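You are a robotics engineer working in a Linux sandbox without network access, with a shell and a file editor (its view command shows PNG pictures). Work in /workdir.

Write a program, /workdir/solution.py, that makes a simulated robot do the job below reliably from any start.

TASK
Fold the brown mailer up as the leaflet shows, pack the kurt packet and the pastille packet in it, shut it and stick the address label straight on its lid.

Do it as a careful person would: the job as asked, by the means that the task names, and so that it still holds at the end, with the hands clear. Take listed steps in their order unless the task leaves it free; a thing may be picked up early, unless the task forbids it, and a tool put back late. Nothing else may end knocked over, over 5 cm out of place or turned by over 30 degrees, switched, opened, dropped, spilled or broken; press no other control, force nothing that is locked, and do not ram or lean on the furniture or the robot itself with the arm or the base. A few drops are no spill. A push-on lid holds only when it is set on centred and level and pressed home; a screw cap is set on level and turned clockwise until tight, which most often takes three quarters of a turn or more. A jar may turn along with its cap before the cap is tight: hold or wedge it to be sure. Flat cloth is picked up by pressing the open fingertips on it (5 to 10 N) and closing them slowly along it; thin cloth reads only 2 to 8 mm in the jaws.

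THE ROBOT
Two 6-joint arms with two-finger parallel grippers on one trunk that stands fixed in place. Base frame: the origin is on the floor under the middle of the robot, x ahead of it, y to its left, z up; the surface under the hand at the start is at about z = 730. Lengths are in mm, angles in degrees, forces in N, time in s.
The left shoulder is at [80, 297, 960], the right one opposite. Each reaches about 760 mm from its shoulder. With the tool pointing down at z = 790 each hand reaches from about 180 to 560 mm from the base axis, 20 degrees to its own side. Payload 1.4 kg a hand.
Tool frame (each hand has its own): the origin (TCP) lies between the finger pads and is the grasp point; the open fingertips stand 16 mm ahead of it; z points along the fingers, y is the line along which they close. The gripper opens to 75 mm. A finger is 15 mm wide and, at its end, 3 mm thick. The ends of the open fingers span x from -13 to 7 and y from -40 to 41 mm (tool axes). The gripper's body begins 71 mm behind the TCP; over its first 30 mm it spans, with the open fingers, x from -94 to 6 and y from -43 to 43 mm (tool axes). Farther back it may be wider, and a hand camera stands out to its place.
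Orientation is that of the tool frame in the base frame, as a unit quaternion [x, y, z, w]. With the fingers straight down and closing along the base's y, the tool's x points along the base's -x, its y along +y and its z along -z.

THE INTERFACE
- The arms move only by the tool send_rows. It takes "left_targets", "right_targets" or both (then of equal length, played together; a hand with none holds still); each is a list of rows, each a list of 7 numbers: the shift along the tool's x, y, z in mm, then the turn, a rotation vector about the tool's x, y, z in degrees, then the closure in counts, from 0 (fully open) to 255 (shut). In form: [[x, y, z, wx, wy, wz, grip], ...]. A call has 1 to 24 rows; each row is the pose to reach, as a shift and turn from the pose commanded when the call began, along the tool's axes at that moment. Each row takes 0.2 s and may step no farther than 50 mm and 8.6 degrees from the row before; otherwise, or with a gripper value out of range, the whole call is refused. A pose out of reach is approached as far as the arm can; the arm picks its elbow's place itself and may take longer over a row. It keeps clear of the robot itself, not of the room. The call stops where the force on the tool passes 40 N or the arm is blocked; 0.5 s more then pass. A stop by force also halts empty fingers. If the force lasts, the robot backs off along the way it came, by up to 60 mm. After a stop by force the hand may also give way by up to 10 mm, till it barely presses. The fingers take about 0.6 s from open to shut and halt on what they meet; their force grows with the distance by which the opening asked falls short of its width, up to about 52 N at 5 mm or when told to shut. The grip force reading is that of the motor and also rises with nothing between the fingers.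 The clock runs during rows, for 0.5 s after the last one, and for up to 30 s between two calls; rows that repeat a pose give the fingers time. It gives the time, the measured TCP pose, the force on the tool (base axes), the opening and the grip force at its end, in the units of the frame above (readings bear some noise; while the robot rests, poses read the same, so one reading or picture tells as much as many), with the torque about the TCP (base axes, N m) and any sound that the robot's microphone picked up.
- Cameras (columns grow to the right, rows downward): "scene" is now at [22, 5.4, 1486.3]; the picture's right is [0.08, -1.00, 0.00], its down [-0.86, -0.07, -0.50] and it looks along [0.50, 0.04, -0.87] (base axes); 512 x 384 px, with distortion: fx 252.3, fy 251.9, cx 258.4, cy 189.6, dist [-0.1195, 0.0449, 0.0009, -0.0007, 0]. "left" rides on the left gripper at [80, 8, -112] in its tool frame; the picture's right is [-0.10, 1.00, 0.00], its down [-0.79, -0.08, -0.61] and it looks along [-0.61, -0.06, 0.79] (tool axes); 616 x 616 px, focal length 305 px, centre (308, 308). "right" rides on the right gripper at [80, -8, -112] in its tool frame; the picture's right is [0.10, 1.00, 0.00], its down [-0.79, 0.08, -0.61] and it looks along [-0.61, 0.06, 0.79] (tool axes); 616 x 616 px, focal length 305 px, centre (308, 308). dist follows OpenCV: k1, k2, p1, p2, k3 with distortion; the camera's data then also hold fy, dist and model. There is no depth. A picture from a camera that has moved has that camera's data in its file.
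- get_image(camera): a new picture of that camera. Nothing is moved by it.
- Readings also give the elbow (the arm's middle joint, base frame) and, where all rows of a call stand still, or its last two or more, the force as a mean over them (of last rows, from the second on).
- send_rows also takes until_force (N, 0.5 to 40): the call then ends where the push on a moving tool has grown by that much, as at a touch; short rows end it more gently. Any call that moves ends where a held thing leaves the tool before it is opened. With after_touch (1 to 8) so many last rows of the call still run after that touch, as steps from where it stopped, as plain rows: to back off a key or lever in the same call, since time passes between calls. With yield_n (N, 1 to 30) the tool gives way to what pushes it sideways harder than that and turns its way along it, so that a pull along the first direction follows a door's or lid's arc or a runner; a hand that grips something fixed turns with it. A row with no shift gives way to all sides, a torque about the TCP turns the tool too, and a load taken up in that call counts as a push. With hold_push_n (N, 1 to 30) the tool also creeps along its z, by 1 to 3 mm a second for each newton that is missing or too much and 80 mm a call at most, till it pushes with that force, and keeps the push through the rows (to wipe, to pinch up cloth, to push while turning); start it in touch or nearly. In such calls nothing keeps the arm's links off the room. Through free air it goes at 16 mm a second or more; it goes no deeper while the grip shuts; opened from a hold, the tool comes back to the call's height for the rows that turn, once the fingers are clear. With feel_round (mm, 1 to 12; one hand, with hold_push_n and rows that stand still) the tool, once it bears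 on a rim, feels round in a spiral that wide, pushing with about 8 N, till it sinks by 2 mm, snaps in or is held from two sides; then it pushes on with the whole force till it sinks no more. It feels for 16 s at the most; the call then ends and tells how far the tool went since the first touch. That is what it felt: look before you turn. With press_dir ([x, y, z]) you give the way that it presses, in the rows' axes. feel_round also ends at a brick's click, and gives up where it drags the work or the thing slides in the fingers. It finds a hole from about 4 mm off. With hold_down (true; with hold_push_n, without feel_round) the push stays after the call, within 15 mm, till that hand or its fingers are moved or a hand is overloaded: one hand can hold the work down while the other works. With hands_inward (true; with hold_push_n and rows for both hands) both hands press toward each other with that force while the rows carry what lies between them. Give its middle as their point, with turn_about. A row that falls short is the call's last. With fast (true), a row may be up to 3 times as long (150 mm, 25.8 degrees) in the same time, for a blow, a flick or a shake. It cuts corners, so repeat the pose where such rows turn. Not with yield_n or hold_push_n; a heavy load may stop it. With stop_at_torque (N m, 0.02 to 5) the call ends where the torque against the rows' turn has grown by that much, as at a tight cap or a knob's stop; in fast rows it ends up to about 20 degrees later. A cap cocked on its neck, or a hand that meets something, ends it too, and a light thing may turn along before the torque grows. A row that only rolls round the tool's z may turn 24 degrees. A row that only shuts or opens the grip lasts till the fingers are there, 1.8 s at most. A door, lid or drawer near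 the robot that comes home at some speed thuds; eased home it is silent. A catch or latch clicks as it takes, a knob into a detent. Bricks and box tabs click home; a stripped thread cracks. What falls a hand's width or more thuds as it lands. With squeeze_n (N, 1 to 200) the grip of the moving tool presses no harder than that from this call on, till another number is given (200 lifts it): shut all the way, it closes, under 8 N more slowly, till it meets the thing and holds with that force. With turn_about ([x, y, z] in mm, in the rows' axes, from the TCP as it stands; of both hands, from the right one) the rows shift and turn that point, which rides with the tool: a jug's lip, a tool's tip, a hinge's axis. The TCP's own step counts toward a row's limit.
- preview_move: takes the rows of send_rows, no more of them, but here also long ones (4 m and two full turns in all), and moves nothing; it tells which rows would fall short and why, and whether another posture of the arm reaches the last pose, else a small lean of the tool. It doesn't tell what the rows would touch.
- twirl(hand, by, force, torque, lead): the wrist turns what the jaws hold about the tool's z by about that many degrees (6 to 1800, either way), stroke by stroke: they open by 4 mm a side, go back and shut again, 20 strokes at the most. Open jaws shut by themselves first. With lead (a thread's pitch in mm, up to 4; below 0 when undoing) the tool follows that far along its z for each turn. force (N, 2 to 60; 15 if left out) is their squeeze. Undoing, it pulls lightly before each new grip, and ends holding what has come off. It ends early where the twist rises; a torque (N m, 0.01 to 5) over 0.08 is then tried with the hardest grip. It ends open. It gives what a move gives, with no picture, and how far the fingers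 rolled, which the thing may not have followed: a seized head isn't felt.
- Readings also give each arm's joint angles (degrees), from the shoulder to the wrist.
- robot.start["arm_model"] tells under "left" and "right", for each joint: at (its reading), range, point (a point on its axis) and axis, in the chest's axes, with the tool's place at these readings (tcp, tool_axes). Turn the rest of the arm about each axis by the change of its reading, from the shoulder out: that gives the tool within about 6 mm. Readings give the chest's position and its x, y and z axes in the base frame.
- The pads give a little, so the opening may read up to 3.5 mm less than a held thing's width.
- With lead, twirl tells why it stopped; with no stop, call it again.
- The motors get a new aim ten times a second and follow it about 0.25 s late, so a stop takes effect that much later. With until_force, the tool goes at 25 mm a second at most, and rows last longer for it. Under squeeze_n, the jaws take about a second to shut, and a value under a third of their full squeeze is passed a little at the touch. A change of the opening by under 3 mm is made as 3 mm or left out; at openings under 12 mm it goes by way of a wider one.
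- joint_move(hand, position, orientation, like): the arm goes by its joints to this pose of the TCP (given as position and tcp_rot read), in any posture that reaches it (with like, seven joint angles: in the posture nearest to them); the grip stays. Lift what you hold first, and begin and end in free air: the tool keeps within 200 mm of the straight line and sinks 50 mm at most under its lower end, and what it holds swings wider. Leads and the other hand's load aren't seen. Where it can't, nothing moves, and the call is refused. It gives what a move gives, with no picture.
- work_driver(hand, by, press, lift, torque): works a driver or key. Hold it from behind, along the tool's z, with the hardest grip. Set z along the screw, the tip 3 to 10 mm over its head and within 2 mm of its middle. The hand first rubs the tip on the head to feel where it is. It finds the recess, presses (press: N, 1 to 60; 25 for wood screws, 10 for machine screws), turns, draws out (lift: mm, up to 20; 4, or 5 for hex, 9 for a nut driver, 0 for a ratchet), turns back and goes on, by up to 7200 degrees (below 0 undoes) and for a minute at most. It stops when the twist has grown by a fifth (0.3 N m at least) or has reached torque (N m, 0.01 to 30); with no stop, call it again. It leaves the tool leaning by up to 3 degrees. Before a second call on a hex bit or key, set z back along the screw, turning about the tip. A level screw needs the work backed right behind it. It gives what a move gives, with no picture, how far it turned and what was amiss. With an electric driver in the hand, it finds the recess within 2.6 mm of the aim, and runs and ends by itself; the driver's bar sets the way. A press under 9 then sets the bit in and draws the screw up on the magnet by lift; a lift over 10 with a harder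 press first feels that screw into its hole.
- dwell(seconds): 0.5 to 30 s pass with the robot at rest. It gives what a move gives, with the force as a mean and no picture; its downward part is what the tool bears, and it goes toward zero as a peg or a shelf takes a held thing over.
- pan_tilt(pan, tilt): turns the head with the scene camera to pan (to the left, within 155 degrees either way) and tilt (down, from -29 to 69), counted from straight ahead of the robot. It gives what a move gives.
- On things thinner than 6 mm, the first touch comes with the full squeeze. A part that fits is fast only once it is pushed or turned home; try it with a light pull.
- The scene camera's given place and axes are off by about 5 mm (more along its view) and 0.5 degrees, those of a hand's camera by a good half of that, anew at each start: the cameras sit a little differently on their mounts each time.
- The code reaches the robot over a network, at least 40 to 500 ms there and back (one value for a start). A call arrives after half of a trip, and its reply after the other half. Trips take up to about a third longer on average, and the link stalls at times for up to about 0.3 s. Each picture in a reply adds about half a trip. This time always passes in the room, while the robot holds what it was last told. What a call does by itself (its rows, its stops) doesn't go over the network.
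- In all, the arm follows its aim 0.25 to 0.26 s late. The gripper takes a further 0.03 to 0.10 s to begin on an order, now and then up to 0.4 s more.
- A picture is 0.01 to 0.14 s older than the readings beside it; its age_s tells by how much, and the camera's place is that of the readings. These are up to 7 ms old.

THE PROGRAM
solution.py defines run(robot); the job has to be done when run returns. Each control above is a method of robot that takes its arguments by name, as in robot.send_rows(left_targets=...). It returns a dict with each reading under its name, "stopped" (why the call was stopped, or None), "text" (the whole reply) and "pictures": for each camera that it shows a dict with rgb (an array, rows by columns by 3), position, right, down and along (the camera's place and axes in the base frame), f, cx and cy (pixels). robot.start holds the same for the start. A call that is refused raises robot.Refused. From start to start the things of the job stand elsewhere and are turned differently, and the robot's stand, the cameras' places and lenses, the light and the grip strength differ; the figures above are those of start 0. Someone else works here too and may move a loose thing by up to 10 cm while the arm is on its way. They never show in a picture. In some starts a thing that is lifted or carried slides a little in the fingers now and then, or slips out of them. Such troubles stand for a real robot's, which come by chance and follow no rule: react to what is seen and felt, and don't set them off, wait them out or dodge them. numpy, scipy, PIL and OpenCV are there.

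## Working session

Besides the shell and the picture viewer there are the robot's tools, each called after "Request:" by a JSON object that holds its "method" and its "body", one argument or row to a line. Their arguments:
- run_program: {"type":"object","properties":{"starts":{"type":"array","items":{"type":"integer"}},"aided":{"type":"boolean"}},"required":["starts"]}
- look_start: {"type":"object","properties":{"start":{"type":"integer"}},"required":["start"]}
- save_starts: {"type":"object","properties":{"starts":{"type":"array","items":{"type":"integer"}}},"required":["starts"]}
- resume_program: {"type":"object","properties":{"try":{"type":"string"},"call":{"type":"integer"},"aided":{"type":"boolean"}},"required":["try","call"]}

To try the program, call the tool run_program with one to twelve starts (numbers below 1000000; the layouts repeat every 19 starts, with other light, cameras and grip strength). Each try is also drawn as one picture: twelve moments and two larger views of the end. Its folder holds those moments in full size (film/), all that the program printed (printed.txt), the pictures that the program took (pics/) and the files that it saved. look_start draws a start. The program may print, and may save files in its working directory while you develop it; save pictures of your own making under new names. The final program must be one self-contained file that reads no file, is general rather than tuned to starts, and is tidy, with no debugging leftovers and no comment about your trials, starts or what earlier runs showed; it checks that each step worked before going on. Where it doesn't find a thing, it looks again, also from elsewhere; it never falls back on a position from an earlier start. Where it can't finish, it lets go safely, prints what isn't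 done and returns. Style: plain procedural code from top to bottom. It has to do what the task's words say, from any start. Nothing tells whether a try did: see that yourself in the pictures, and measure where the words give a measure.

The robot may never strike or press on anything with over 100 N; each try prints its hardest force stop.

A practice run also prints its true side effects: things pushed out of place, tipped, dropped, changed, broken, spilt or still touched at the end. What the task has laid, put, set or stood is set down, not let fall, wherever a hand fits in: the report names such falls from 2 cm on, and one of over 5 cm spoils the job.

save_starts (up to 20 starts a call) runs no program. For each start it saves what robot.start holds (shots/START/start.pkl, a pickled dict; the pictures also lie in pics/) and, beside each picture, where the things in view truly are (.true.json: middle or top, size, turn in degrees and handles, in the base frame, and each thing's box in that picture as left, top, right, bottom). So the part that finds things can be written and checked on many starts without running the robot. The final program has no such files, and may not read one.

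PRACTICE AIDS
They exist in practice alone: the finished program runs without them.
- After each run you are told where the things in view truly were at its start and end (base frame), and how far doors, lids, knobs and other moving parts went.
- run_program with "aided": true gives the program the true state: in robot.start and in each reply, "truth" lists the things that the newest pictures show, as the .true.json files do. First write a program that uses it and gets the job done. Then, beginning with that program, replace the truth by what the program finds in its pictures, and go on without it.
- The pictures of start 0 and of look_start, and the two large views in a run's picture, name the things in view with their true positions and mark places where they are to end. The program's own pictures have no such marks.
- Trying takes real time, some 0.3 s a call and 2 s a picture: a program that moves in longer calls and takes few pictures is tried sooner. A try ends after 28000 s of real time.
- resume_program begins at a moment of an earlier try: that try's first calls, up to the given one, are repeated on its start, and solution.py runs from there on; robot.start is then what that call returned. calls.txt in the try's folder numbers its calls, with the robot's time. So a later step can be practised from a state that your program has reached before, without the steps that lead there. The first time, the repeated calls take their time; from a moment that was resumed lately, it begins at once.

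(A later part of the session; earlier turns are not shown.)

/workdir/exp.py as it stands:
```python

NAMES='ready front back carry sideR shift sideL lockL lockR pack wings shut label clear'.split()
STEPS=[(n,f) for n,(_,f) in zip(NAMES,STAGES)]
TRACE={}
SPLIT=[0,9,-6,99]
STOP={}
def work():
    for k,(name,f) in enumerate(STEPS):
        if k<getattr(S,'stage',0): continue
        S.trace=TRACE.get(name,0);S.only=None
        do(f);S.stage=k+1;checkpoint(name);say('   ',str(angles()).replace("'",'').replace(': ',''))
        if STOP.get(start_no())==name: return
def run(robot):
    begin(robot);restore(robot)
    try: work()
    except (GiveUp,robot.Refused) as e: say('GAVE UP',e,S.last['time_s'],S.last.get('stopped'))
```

```bash
cd /workdir; for r in 057 058 059 060 061 062; do echo "=== $r"; grep -a -v "^  LOOK\|RESTORED" runs/${r}_start56/log.txt | sed 's/  */ /g; s/\[ /[/g' | grep -a "tuck[0-9-]" | sed -E 's/wL[-0-9.]* wR[-0-9.]* //' | cut -c1-175 | tail -22 | awk 'NR%2==0' ; done 2>/dev/null | head -60; sed -n '/^def tuck_in/,/^def /p' runs/059_start56/solution.py | cut -c1-200
```

```text
=== 057
=== 058
 row24 t403.5 l aim[-84 -12 108] off[0 10 20] w2 box [3 -3 2] 2 lid24 tuck-1 wL92 wR100
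 row10 t414.2 r aim[55 44 221] off[-3 -2 0] w2 box [4 -5 1] 1 lid6 tuck2 wL51 wR54
 row10 t418.2 r aim[55 -8 188] off[-1 -7 7] w2 box [6 -8 1] 3 lid18 tuck62 wL50 wR54
 row20 t421.7 r aim[55 -52 164] off[2 12 27] w36 box [12 -2 1] -5 F88 lid25 tuck37 wL47 wR46
 row5 t423.9 l aim[-200 -30 150] off[-1 1 0] w24 box [57 -34 2] -6 B91 F88 lid24 tuck46 wL47 wR44
=== 059
 t336.9 B89.0 lid0.6 tuck-0.7 box [462. 39. -88.] 0 r[52 69 225] off[-3 -1 2] rot[0 0 0] f[0 -3 3]
 t341.3 B89.9 lid11.6 tuck76.5 box [460. 37. -87.] 0 r[51 1 196] off[-1 -6 8] rot[2 0 2] f[3 -2 8]
 t345.6 B89.0 lid19.5 tuck37.0 box [473. 41. -89.] 0 r[55 -10 207] off[0 2 6] rot[1 0 0] f[0 0 -4]
 t350.3 B89.0 lid21.0 tuck37.0 box [473. 41. -89.] 0 l[-201 -46 152] off[-1 2 2] rot[0 0 0] f[1 -6 0] r[202 -38 151] off[1 0 1] rot[0 0 0] f[2 -10 -1]
 t357.0 B91.0 lid19.4 tuck36.9 box [476. 38. -87.] 1 l[-127 47 121] off[4 1 2] rot[0 0 0] f[0 2 3] r[122 43 122] off[-3 3 2] rot[1 0 0] f[1 -6 1]
 t361.5 B90.8 lid13.1 tuck24.9 box [454. 66. -93.] 16 l[-80 52 126] off[-20 17 6] rot[3 0 2] f[-11 -2 1] r[92 47 128] off[-10 -1 7] rot[-1 4 2] f[14 -8 5]
 t363.8 B89.0 lid24.2 tuck24.5 box [459. 70. -93.] 9 l[-78 28 115] off[-24 13 11] rot[3 -1 3] f[-8 5 5] r[97 25 114] off[-11 -4 10] rot[-1 3 2] f[8 -6 14]
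 t366.2 B89.0 lid33.7 tuck16.2 box [467. 57. -88.] 4 l[-81 11 103] off[-15 6 13] rot[3 0 1] f[-2 0 7] r[89 7 104] off[-7 3 13] rot[2 0 1] f[-2 2 10]
 t369.5 B89.0 lid14.1 tuck28.0 box [401. 66. -93.] 0 l[-120 20 143] off[-2 7 10] rot[2 -1 -2] f[4 4 -5] r[164 39 139] off[-2 3 5] rot[1 1 0] f[-5 3 -5]
=== 060
 t430.5 B89.0 lid47.3 tuck5.1 box [478. 41. -89.] 731.0 0 r[123 -97 168] off[1 2 -1] rot[0 0 -1] f[-1 3 -6]
 {wL88, wR88, tL85, tR86, tuck5, feR90, feL90, oR90, oL90, iR93, iL95, lid47}
 t438.4 B91.2 lid55.6 tuck5.6 box [482. 42. -86.] 731.0 0 r[26 -100 144] off[4 -5 4] rot[-1 -1 0] f[-4 4 5] l[-44 44 86] off[-3 0 -4] rot[0 1 0] f[2 9 3]
 t440.4 B91.2 lid68.1 tuck7.4 box [505. 53. -76.] 731.0 0 r[25 -117 106] off[12 -4 -6] rot[-1 -2 0] f[6 -16 1] l[-39 30 83] off[-11 4 -6] rot[1 3 0] f[1 5 2]
 t443.2 B91.2 lid73.7 tuck1.6 box [528. 63. -65.] 731.0 0 r[25 -115 92] off[21 -7 -7] rot[-2 -3 -2] f[0 6 0] l[-32 16 82] off[-9 11 -7] rot[2 2 1] f[5 9 2]
 t445.7 B91.2 lid82.9 tuck-4.3 box [525. 69. -62.] 731.0 0 r[30 -116 73] off[22 -12 -13] rot[-4 -3 -2] f[1 -3 3] l[-31 9 74] off[-13 8 -9] rot[2 3 1] f[5 10 7]
 t447.7 B91.2 lid88.2 tuck-2.0 box [523. 69. -62.] 731.0 0 r[28 -116 57] off[22 -7 -6] rot[-2 -3 -3] f[3 -3 4] l[-32 9 69] off[-13 10 -9] rot[2 3 1] f[5 9 11]
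 t450.7 B91.2 lid88.2 tuck-1.5 box [522. 69. -62.] 731.0 0 r[5 -97 106] off[1 -2 -1] rot[-1 0 0] f[0 1 4] l[-31 10 69] off[-13 10 -8] rot[2 3 1] f[3 6 9]
 t453.6 B91.2 lid87.7 tuck2.9 box [511. 63. -61.] 774.0 42 r[11 -140 17] off[9 -58 -52] rot[-12 -1 1] f[-2 -1 3] l[-67 58 128] off[-1 6 3] rot[0 0 0] f[6 9 0]
 t458.6 B89.0 lid61.6 tuck0.9 box [540. 83. -62.] 731.0 0 l[-188 -12 151] off[-1 2 1] rot[0 0 -1] f[4 9 0] r[181 -182 151] off[5 0 1] rot[0 0 0] f[-4 -10 -2]
 later t458.6 B89.0 lid61.6 tuck0.9 box [540. 83. -62.] 731.0 0 l[-188 -12 151] off[-1 2 1] rot[0 0 -1] f[4 9 0] r[181 -182 151] off[5 0 1] rot[0 0 0] f[-4 -10 -2]
=== 061
=== 062
 t451.7 B90.7 lid40.5 tuck64.6 box [480. 39. -87.] 731.0 0 l[-11 30 117] off[4 2 2] rot[1 -1 -1] f[4 13 0] r[6 -60 159] off[1 0 1] rot[0 0 0] f[0 -1 4]
 t454.1 B91.0 lid55.3 tuck86.3 box [480. 38. -87.] 731.0 0 r[14 -67 106] off[10 -12 -18] rot[-4 -3 1] f[-4 2 -3] l[-17 17 105] off[-1 -5 -5] rot[-1 1 0] f[2 11 1]
 t456.1 B91.0 lid65.3 tuck114.8 box [480. 39. -87.] 731.0 0 r[9 -52 91] off[3 -2 -6] rot[-1 0 0] f[-1 -2 4] l[-17 10 94] off[-2 -4 -8] rot[-1 1 -1] f[3 11 2]
 t458.2 B91.2 lid76.8 tuck112.4 box [480. 39. -87.] 731.0 0 r[9 -56 68] off[3 2 -2] rot[0 0 0] f[0 -1 4] l[-17 4 82] off[-2 -1 -8] rot[0 1 -1] f[3 12 2]
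 t460.2 B91.2 lid77.8 tuck99.4 box [480. 39. -87.] 731.0 0 r[5 -68 73] off[0 1 -1] rot[0 0 0] f[-4 5 -5] l[-17 4 81] off[-2 0 -6] rot[0 1 0] f[2 12 2]
 t462.7 B91.2 lid86.8 tuck92.7 box [479. 39. -87.] 731.0 0 l[-19 3 71] off[-4 1 -7] rot[1 1 0] f[0 2 5]
 t464.7 B91.2 lid90.9 tuck88.7 box [479. 40. -86.] 731.0 0 l[-18 3 65] off[-4 3 -4] rot[1 2 0] f[1 3 16]
 t466.7 B91.2 lid90.9 tuck88.7 box [479. 40. -86.] 731.0 0 l[-17 2 64] off[-3 2 -5] rot[1 1 0] f[-3 0 4]
 t471.8 B89.0 lid90.9 tuck90.0 box [479. 40. -86.] 731.0 0 l[-205 -21 150] off[-1 2 0] rot[0 0 0] f[-1 10 0] r[199 -43 152] off[3 2 2] rot[0 0 -1] f[1 -7 -1]
 later t477.3 B91.2 lid90.9 tuck88.7 box [481.8 41.1 -86.9] 0 None l[-204 -28 150] off[-1 2 0] rot[0 0 0] f[0 9 0] r[201 -42 152] off[3 2 2] rot[0 0 -1] f[1 -8 -2]
 {tR86, tL84, oR90, oL90, wR89, iR93, wL89, iL95, lid91, F89, tuck89, B91}
def tuck_in():
    """One fingertip bends the tuck under and leads its edge in behind the front wall; the other bears on the lid."""
    start, front, holding = dict(S.box), outward('front'), lean(S.box['yaw'] + 190, 28)

    def on_tuck(lid, tuck, push=0.0, draw=0.0, clear=0.0):
        T = frames({**S.box, 'lid': lid, 'tuck': tuck})['tuck']
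        R = turn(front * -12) @ lean(S.box['yaw'] - 90, np.interp(lid + tuck, (65, 100, 150), (15, 30, 50)), 90)
        return way(pushing(apply(T, (8, 288, -clear)), R, T[:3, 2]), R, push * T[:3, 2] + draw * T[:3, 1])

    def on_lid(lid, push=0.0, back=0.0, clear=0.0):
        T = frames({**S.box, 'lid': lid})['lid']
        return way(pushing(apply(T, (-8, 165, -clear)), holding, T[:3, 2]), holding, push * T[:3, 2] + back * front)

    first, above = on_tuck(start['lid'], start['tuck'], clear=30), on_lid(50, clear=45)
    fly({'right': route('right', first.p, first.R, opening=0, over=TABLE + 225), 'left': route('left', above.p + along(-90, 0, 20), holding, opening=0, over=TABLE + 170)})
    move({'right': [on_tuck(start['lid'], start['tuck'], clear=10), on_tuck(start['lid'], start['tuck'], 0.5)]
          + [on_tuck(lid, tuck, push, draw) for lid, tuck, push, draw in ((34, 44, 1.6, -0.3), (36, 54, 2.8, 0), (40, 62, 3.4, 0.6), (45, 66, 3.3, 1), (50, 68, 3.2, 1.2))]})
    move({'left': [above, on_lid(50, clear=15), on_lid(50, clear=5), on_lid(50, 2), on_lid(50, 5)]})
    steps = [(50, 76, 4.5, 0.5, 5), (50, 85, 5, 0, 5), (50, 94, 5, 0, 5), (51, 103, 5, 0.5, 5), (52, 112, 5, 1, 6), (54, 119, 5, 1.3, 7), (58, 120, 5, 1.3, 8),
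             (63, 119, 4.7, 1.3, 9), (67, 116, 4.3, 1.3, 10), (71, 113, 4, 1.3, 10), (74, 110, 3.5, 1.3, 10), (74, 110, 3.5, 1.3, 10)]
    move({'right': [on_tuck(lid, tuck, push, draw) for lid, tuck, push, draw, _ in steps],
          'left': [on_lid(lid, press, max(0, push * sin(lid + tuck - 90) - press * cos(lid) - 1)) for lid, tuck, push, _, press in steps]})
    last, R = on_tuck(74, 100), turn(front * -12) @ lean(S.box['yaw'] - 90, 25, 90)
    p = touching(at(8, -42, 66), R)
    move({'right': [way(last.p, last.R), way(last.p + 15 * front + 8 * UP, last.R), way(last.p + 15 * front + 60 * UP, last.R), way(p + 55 * UP, R, swing=8.3), way(p + 38 * UP, R)],
          'left': on_lid(74, 10)})
    move({'right': [way(p + z * UP, R, -press * UP) for z, press in ((28, 3), (20, 5), (12, 6), (5, 6), (0, 7), (0, 10), (0, 12))],
          'left': [on_lid(78, 6), on_lid(80, 2), on_lid(78), on_lid(74, clear=30), way(on_lid(74, clear=50).p + along(-60, 0, 0), holding, step=40)]})
    move({'right': unpin('right', 70)})
    S.box.update(lid=90, tuck=90)

# ---- development helpers
import os,re,pickle,time
np.set_printoptions(precision=1,suppress=True,linewidth=220)
def say(*a):
```

```bash
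cd /workdir; ls; wc -l src/*.py exp.py; cat src/a_arm.py
```

```text
__pycache__
ck
ed.py
exp.py
exp_steps.py
exp_sweep.py
exp_trial.py
geo.py
kin.py
lg.sh
lib0.py
lib1.py
mk.sh
mocks.sh
mont.py
pics
plot.py
runs
shots
sm.sh
solution.py
src
start0
tr.sh
v
vis.py
   422 src/a_arm.py
    84 src/b_model.py
   166 src/c_see.py
   180 src/d_calib.py
   173 src/dev.py
   108 src/e_things.py
   309 src/f_drag.py
   422 src/g_fold.py
   214 src/h_pack.py
   101 src/i_label.py
   134 src/j_run.py
    16 exp.py
  2329 total
"""Folds the brown mailer, packs the two packets, shuts it and sticks the label on its lid."""
from types import SimpleNamespace

import cv2
import numpy as np
from scipy.ndimage import map_coordinates
from scipy.optimize import least_squares
from scipy.spatial import cKDTree
from scipy.spatial.transform import Rotation as Rot

S = SimpleNamespace()  # what the program knows of the robot and the room
TABLE = 730.0
UP = np.array([0.0, 0.0, 1.0])


class GiveUp(Exception):
    """A step could not be done."""


class Stopped(GiveUp):
    """The robot ended a move by itself."""


# ---------------------------------------------------------------- geometry

def vec(*v):
    return np.array(v, float)


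def unit(v):
    return np.asarray(v, float) / np.linalg.norm(v)


def sin(a):
    return np.sin(np.radians(a))


def cos(a):
    return np.cos(np.radians(a))


def wrap(a, period=360.0):
    return (a + period / 2) % period - period / 2


def rx(a):
    c, s = cos(a), sin(a)
    return np.array([[1, 0, 0], [0, c, -s], [0, s, c]])


def ry(a):
    c, s = cos(a), sin(a)
    return np.array([[c, 0, s], [0, 1, 0], [-s, 0, c]])


def rz(a):
    c, s = cos(a), sin(a)
    return np.array([[c, -s, 0], [s, c, 0], [0, 0, 1]])


def turn(rotvec):
    return Rot.from_rotvec(np.array(rotvec, float), degrees=True).as_matrix()


def turn_of(R):
    return Rot.from_matrix(R).as_rotvec(degrees=True)


def pose(p, R):
    T = np.eye(4)
    T[:3, :3], T[:3, 3] = R, p
    return T


def inverse(T):
    return pose(-T[:3, :3].T @ T[:3, 3], T[:3, :3].T)


def apply(T, P):
    return np.asarray(P, float) @ T[:3, :3].T + T[:3, 3]


def nudge(x, pivot=(0, 0, 0)):
    """A small turn x[:3] about the pivot, then a shift x[3:]."""
    R = turn(x[:3])
    return pose(pivot - R @ pivot + x[3:6], R)


def tool(z, y):
    """The tool's axes with the fingers along z, closing as nearly along y as can be."""
    z = unit(z)
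    y = unit(y - z * (z @ y))
    return np.column_stack([np.cross(y, z), y, z])


def robust_fit(residuals, x, scales, plain):
    """Gauss-Newton steps that discount misses beyond each scale in turn, but for the last few, plain, ones."""
    for scale in scales:
        r = residuals(x)
        J = np.column_stack([(residuals(x + d) - r) / 0.01 for d in 0.01 * np.eye(len(x))])
        step = np.zeros(len(x))
        for _ in range(6):
            weight = 1 / (1 + ((r + J @ step) / scale) ** 2)
            weight[len(r) - plain:] = 1
            step = -np.linalg.solve((J.T * weight) @ J + 1e-9 * np.eye(len(x)), (J.T * weight) @ r)
        x = x + step
    return x


DOWN = tool([0, 0, -1], [0, 1, 0])


# ---------------------------------------------------------------- the arms

SIDE = {'left': 1.0, 'right': -1.0}
OTHER = {'left': 'right', 'right': 'left'}
Q_LOW, Q_HIGH = vec(-148, -88, 22, -88, 2, -118), vec(173, 118, 175, 88, 178, 118)
UPPER_ARM, FOREARM, ELBOW_SET, WRIST = 264.0, 245.0, 60.0, 74.0
HAND, HAND_MASS = vec(44.2, 0, 166.4), vec(26, 0, 76)
PLAY = vec(0.35, 1.28, 1.02, 0.95, 0.95, 0.85)  # degrees by which friction holds a joint back
SAG = vec(0, 0.17, 0.22, 0, 0.15, 0)
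STIFFNESS = vec(80, 80, 80, 10, 10, 10)  # N m per radian
FLEX = 0.08  # the gears give by this much more, unseen by the readings
DROOP = 0.00056  # degrees for each kg mm
TIP, PALM = vec(4.5, 0, 16), vec(5, 0, -71)


def shoulder(h):
    return vec(60, 300 * SIDE[h], 960)


def reach_to(h, p):
    return np.linalg.norm((p - shoulder(h))[:2])


def chain(h, q):
    """The tool's pose as the robot reckons it, and a point on and the direction of each axis."""
    s = SIDE[h]
    R1 = rz(-s * q[0])
    R2 = R1 @ ry(q[1])
    R3 = R2 @ ry(q[2])
    R4 = R3 @ ry(q[3])
    R5 = R4 @ rx(-s * (q[4] - 90))
    R6 = R5 @ rz(-s * q[5])
    P = np.cumsum([shoulder(h), R1[:, 0] * 20, R2[:, 2] * UPPER_ARM, R3 @ [-ELBOW_SET, 0, FOREARM],
                   R4[:, 2] * WRIST, np.zeros(3)], axis=0)
    axes = np.array([-s * UP, R1[:, 1], R1[:, 1], R1[:, 1], -s * R4[:, 0], -s * R5[:, 2]])
    return pose(P[5] + R6 @ HAND, R6), P, axes


def plain_joints(h, T):
    """The joint angles that give this pose by the robot's own reckoning."""
    s, R = SIDE[h], T[:3, :3]
    w = T[:3, 3] - R @ HAND - shoulder(h)
    heading = np.degrees(np.arctan2(w[1], w[0]))
    M = rz(-heading) @ R
    side = -np.degrees(np.arcsin(np.clip(M[1, 2], -1, 1)))
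    pitch = np.degrees(np.arctan2(M[0, 2], M[2, 2])) % 360
    N = (ry(pitch) @ rx(side)).T @ M
    roll = np.degrees(np.arctan2(N[1, 0], N[0, 0]))
    r, z = np.hypot(w[0], w[1]) - 20 - WRIST * sin(pitch), w[2] - WRIST * cos(pitch)
    fore = np.hypot(FOREARM, ELBOW_SET)
    bend = np.arccos(np.clip((r * r + z * z - UPPER_ARM ** 2 - fore ** 2) / (2 * UPPER_ARM * fore), -1, 1))
    q2 = np.degrees(np.arctan2(r, z) - np.arctan2(fore * np.sin(bend), UPPER_ARM + fore * np.cos(bend)))
    q3 = np.degrees(bend + np.arctan2(ELBOW_SET, FOREARM))
    return vec(-s * heading, q2, q3, pitch - q2 - q3, 90 - s * side, -s * roll)


def droop(q):
    """Degrees by which the arm's own weight bends its gears."""
    elbow = UPPER_ARM * sin(q[1])
    wrist = FOREARM * sin(q[1] + q[2]) - ELBOW_SET * cos(q[1] + q[2])
    beyond = 2.1 * wrist + 145 * sin(q[1] + q[2] + q[3])
    pitch = q[1] + q[2] + q[3]
    hand = rx(90 - q[4]) @ rz(-q[5]) @ HAND_MASS
    levers = np.cross([(0, 1, 0), (-1, 0, 0), rx(90 - q[4]) @ -UP], [hand + WRIST * UP, hand, hand]) @ vec(sin(pitch), 0, -cos(pitch))
    return DROOP * np.r_[0, 3.3 * elbow + beyond, beyond, 10 * levers]


def tool_pose(h, q, err=None):
    """Where the tool truly is at these readings; err holds the joints' and the mount's errors."""
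    err = S.err[h] if err is None else err
    return nudge(err[6:12], shoulder(h)) @ chain(h, q + droop(q) + err[:6])[0]


def joints_for(h, p, R, point=TIP):
    """The readings at which that point of the tool truly is at p, with the axes R."""
    err = S.err[h]
    q = plain_joints(h, inverse(nudge(err[6:12], shoulder(h))) @ pose(p - R @ point, R)) - err[:6]
    return q - droop(q - droop(q))


def joint_margin(q):
    return min((q - Q_LOW).min(), (Q_HIGH - q).min())


def margin_of(h, w):
    return joint_margin(joints_for(h, w.p, w.R, TIP if w.point is None else w.point))


def joints(h):
    return np.delete(np.array(S.last[h + '_joint angles'], float), 2)


def give(h, arm):
    """Degrees by which each motor has to lead so that the tool bears the wanted force."""
    T, P, axes = chain(h, arm.aim + S.err[h][:6])
    return np.degrees(np.cross(axes, apply(T, arm.point) - P) @ arm.force / 1000 / STIFFNESS)


def true_joints(h):
    return joints(h) - FLEX * give(h, S.arm[h])


def where(h, point=None):
    return apply(tool_pose(h, true_joints(h)), S.arm[h].point if point is None else point)


def width(h):
    return S.last[h + '_gripper_width']


def counts(opening):
    return int(np.clip(round(255 * (1 - opening / 75)), 0, 255))


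def balls(h, q, opening, err=None):
    """Balls (x, y, z, radius) that stand for the fingers (the first six), the hand and the forearm."""
    err = S.err[h] if err is None else err
    T, P, _ = chain(h, q + droop(q) + err[:6])
    y = opening / 2
    hand = [(x, s * (y + dy), z, r) for x, dy, z, r in ((4, 1, 13, 3), (-5, 3, -8, 11), (-16, 4, -35, 18)) for s in (1, -1)]
    hand += [(x, 25 * s, -82, 21) for x in (-15, -73) for s in (1, -1)]
    hand += [(-44, 0, -115, 35), (-44, 0, -165, 35), (20, 0, -118, 14), (50, 0, -118, 14), (80, 0, -116, 24)]
    hand = np.array(hand, float)
    arm = [P[4], P[3]] + [P[2] + (P[3] - P[2]) * t for t in (0, 0.25, 0.5, 0.75)]
    middles = apply(nudge(err[6:12], shoulder(h)), np.vstack([apply(T, hand[:, :3]), arm]))
    return np.column_stack([middles, np.r_[hand[:, 3], [38] * len(arm)]])


def gap_to_block(B, low, high):
    return (np.linalg.norm(np.maximum(np.maximum(low - B[:, :3], B[:, :3] - high), 0), axis=1) - B[:, 3]).min()


def gap_to_stand(h, B):
    column = gap_to_block(B[:-5], shoulder(h) - (0, 0, 100), shoulder(h) + (0, 0, 40)) - 55
    return min(column, gap_to_block(B, vec(-300, -400, 805), vec(168, 400, 897)))


def gap_to_things(B):
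    """From these balls to the feeder and to the foot of the leaflet."""
    return (np.hypot(on_map(S.clear, B), np.maximum(0, B[:, 2] - TABLE - 75)) - B[:, 3]).min()


def gap_between(A, B):
    return (np.linalg.norm(A[:, None, :3] - B[None, :, :3], axis=2) - A[:, None, 3] - B[None, :, 3]).min()


def room(h, p, R, opening=0.0, point=TIP, others=None):
    """Millimetres to spare in this pose: to the joints' ends, the robot's stand, the table, other balls."""
    q = joints_for(h, p, R, point)
    B = balls(h, q, opening)
    spare = [4 * (joint_margin(q) - 3), gap_to_stand(h, B) - 20, 2 * ((B[6:, 2] - B[6:, 3]).min() - TABLE - 8), gap_to_things(B) - 7]
    return min(spare if others is None else spare + [gap_between(B, others) - 15])


def lean(heading, angle, roll=0.0):
    """A tool whose top leans by angle toward heading; at roll 0 the camera is on that side too."""
    return rz(heading + 180) @ ry(-angle) @ rz(roll) @ DOWN


def take_readings_as_aim(h):
    arm = S.arm[h]
    arm.aim, arm.lead, arm.trim, arm.force = joints(h), np.zeros(6), np.zeros(6), np.zeros(3)
    arm.sent = chain(h, arm.aim)[0]


def way(p, R, force=(0, 0, 0), opening=None, point=None, step=30.0, swing=6.0, hold=0):
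    """A place for a point of the tool, the force to bear there, and mm and degrees a row."""
    return SimpleNamespace(p=np.array(p, float), R=R, force=np.array(force, float), opening=opening,
                           point=point, step=step, swing=swing, hold=hold)


def plan_rows(h, ways):
    """Aims that lead the soft joints by their friction and by the give under the force."""
    arm, rows = SimpleNamespace(**vars(S.arm[h])), []
    for w in ways:
        arm.point = arm.point if w.point is None else np.array(w.point, float)
        arm.opening = arm.opening if w.opening is None else w.opening
        T = tool_pose(h, arm.aim)
        p0, R0, force0 = apply(T, arm.point), T[:3, :3], arm.force
        swing = turn_of(R0.T @ w.R)
        n = max(1, int(np.ceil(max(np.linalg.norm(w.p - p0) / w.step, np.linalg.norm(swing) / w.swing) - 1e-3)))
        for t in np.minimum(np.arange(1, n + w.hold + 1) / n, 1):
            q = joints_for(h, p0 + (w.p - p0) * t, R0 @ turn(swing * t), arm.point)
            if joint_margin(q) < 0:
                say('beyond reach', h, w.p, q)
            arm.lead = np.clip(arm.lead + 6 * (q - arm.aim), -PLAY, PLAY)
            arm.aim, arm.force = q, force0 + (w.force - force0) * t
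            arm.sent = chain(h, np.clip(q + arm.lead + arm.trim - SAG + (1 + FLEX) * give(h, arm), Q_LOW, Q_HIGH))[0]
            rows.append(SimpleNamespace(**vars(arm)))
    return rows


def gap_on(ways):
    """The least gap between the arms from the first of these ways on, as they truly stand or as the robot reckons."""
    gaps = []
    for arms in zip(*(plan_rows(h, ways[h])[len(plan_rows(h, ways[h][:1])):] for h in SIDE)):
        sent = {h: plain_joints(h, arm.sent) for h, arm in zip(SIDE, arms)}
        gaps += [gap_between(*(balls(h, arm.aim, 0) for h, arm in zip(SIDE, arms))),
                 gap_between(*(balls(h, q - droop(q), 0, np.zeros(12)) for h, q in sent.items()))]
    return min(gaps)


def go(ways, **options):
    """Moves the hands named in ways together; False if the robot stopped on the way."""
    plans = {h: plan_rows(h, w if isinstance(w, list) else [w]) for h, w in ways.items()}
    longest = 3 if options.get('fast') else 1
    rows = [{h: S.arm[h] for h in plans}]
    for i in range(max(map(len, plans.values()))):
        before, after = rows[-1], {h: plan[min(i, len(plan) - 1)] for h, plan in plans.items()}
        steps = {h: inverse(before[h].sent) @ after[h].sent for h in plans}
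        parts = max(max(np.linalg.norm(D[:3, 3]) / 49, np.linalg.norm(turn_of(D[:3, :3])) / 8.4) for D in steps.values())
        parts = max(1, int(np.ceil(parts / longest)))
        for t in np.arange(1, parts + 1) / parts:
            rows.append({h: SimpleNamespace(**vars(after[h])) for h in plans})
            for h, D in steps.items():
                rows[-1][h].sent = before[h].sent @ pose(D[:3, 3] * t, turn(turn_of(D[:3, :3]) * t))
    for i in range(1, len(rows), 24):
        part, targets = rows[i:i + 24], {}
        for h in plans:
            steps = [inverse(S.arm[h].sent) @ row[h].sent for row in part]
            targets[h + '_targets'] = [D[:3, 3].tolist() + turn_of(D[:3, :3]).tolist() + [counts(row[h].opening)]
                                       for D, row in zip(steps, part)]
        heard(S.robot.send_rows(**targets, **options))
        S.arm.update(part[-1])
        if S.last['stopped'] or 'out of reach' in S.last['text']:
            for h in SIDE:
                take_readings_as_aim(h)
                S.unsure.add(h)
            return False
    return True


def stay(h, **changes):
    """A way that keeps the hand's present aim."""
    arm = S.arm[h]
    T = tool_pose(h, arm.aim)
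    return way(apply(T, arm.point), T[:3, :3], **{'force': arm.force, **changes})


def route(h, p, R, opening=None, point=TIP, over=0.0):
    """Long rows through free air: up to the height over, across with each joint turning the short way, down to p."""
    T = tool_pose(h, S.arm[h].aim)
    start, end = (np.r_[v[:2], max(v[2], over)] for v in (apply(T, point), np.array(p, float)))
    q0, q1 = joints_for(h, start, T[:3, :3], point), joints_for(h, end, R, point)
    swing = np.linalg.norm(turn_of(T[:3, :3].T @ R))
    n = 1 + int(np.ceil(max(np.linalg.norm(end - start) / 70, abs(q1 - q0).max() / 15, swing / 14)))
    ways = [way(start, T[:3, :3], point=point, step=45)] if over > apply(T, point)[2] + 1 else []
    for t in np.interp(np.arange(1, n + 1), [0, 1, n - 1, n], [0, 0.5, n - 1.5, n - 1]) / (n - 1) if n > 2 else (0.5, 1):
        place, axes = start + (end - start) * t, tool_pose(h, q0 + (q1 - q0) * t)[:3, :3]
        place[0] += max(0, 25 - gap_to_stand(h, balls(h, joints_for(h, place, axes, point), 75))) * (t < 1)
        ways.append(way(place, axes, opening=opening, point=point, step=120, swing=22))
    return ways + [way(p, R, step=35)]


def fly(routes):
    """Takes hands along routes; one of two waits for the other where they would come too close."""
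    if len(routes) == 2:
        bodies = {h: [balls(h, arm.aim, arm.opening) for arm in [S.arm[h]] + plan_rows(h, routes[h])] for h in SIDE}

        def gap(choice):
            late, wait = choice
            A, B = bodies[late][:1] * wait + bodies[late], bodies[OTHER[late]]
            return min(30, *(gap_between(A[min(i, len(A) - 1)], B[min(i, len(B) - 1)]) for i in range(1, max(len(A), len(B))))) - wait / 2

        late, wait = max(((h, wait) for wait in (0, 2, 4, 7, 11) for h in SIDE), key=gap)
        routes = {**routes, late: [stay(late)] * wait + routes[late]}
    if not go(routes, fast=True):
        raise Stopped('an arm met something on its way')


def settle(*hands, within=1.2):
    """Corrects each joint by its reading till hands that touch nothing are at their aims."""
    for _ in range(3):
        off = [h for h in hands if np.linalg.norm(where(h) - stay(h).p) > within]
        for h in off:
            arm = S.arm[h]
            miss = arm.aim - joints(h)
            miss[abs(miss) < 0.14] = 0
            short = miss * arm.lead > 0.95 * abs(miss) * PLAY
            arm.trim = arm.trim + np.clip(miss, -1, 1) * short
            arm.lead = np.where(miss == 0, arm.lead, np.sign(miss) * PLAY)
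        if off:
            go({h: stay(h, hold=1) for h in off})


def anchor(h):
    """After a stop, makes the robot's commanded pose known again; the hand must be in free air."""
    arm = S.arm[h]
    T = chain(h, arm.aim)[0]
    heard(S.robot.joint_move(hand=h, position=T[:3, 3].tolist(), orientation=Rot.from_matrix(T[:3, :3]).as_quat().tolist(),
                             like=np.insert(arm.aim, 2, 0).tolist()))
    arm.sent, arm.lead, arm.trim = T, np.zeros(6), np.zeros(6)
    S.unsure.discard(h)


def heard(reply):
    S.last = reply
    S.clicks += reply['text'].count('click')
    note(reply)


def begin(robot):
    S.robot, S.last, S.unsure, S.clicks, S.locked, S.rounds = robot, robot.start, set(), 0, set(), []
    S.err = {'left': np.zeros(18), 'right': np.zeros(18), 'scene': np.zeros(6)}
    S.mount = {h: inverse(pose(S.last[h + '_position'], Rot.from_quat(S.last[h + '_tcp_rot']).as_matrix()))
               @ given_pose(S.last['pictures'][h]) for h in SIDE if 'pictures' in S.last and h in S.last['pictures']}
    S.arm = {h: SimpleNamespace(point=TIP, opening=75.0) for h in SIDE}
    for h in SIDE:
        take_readings_as_aim(h)
```

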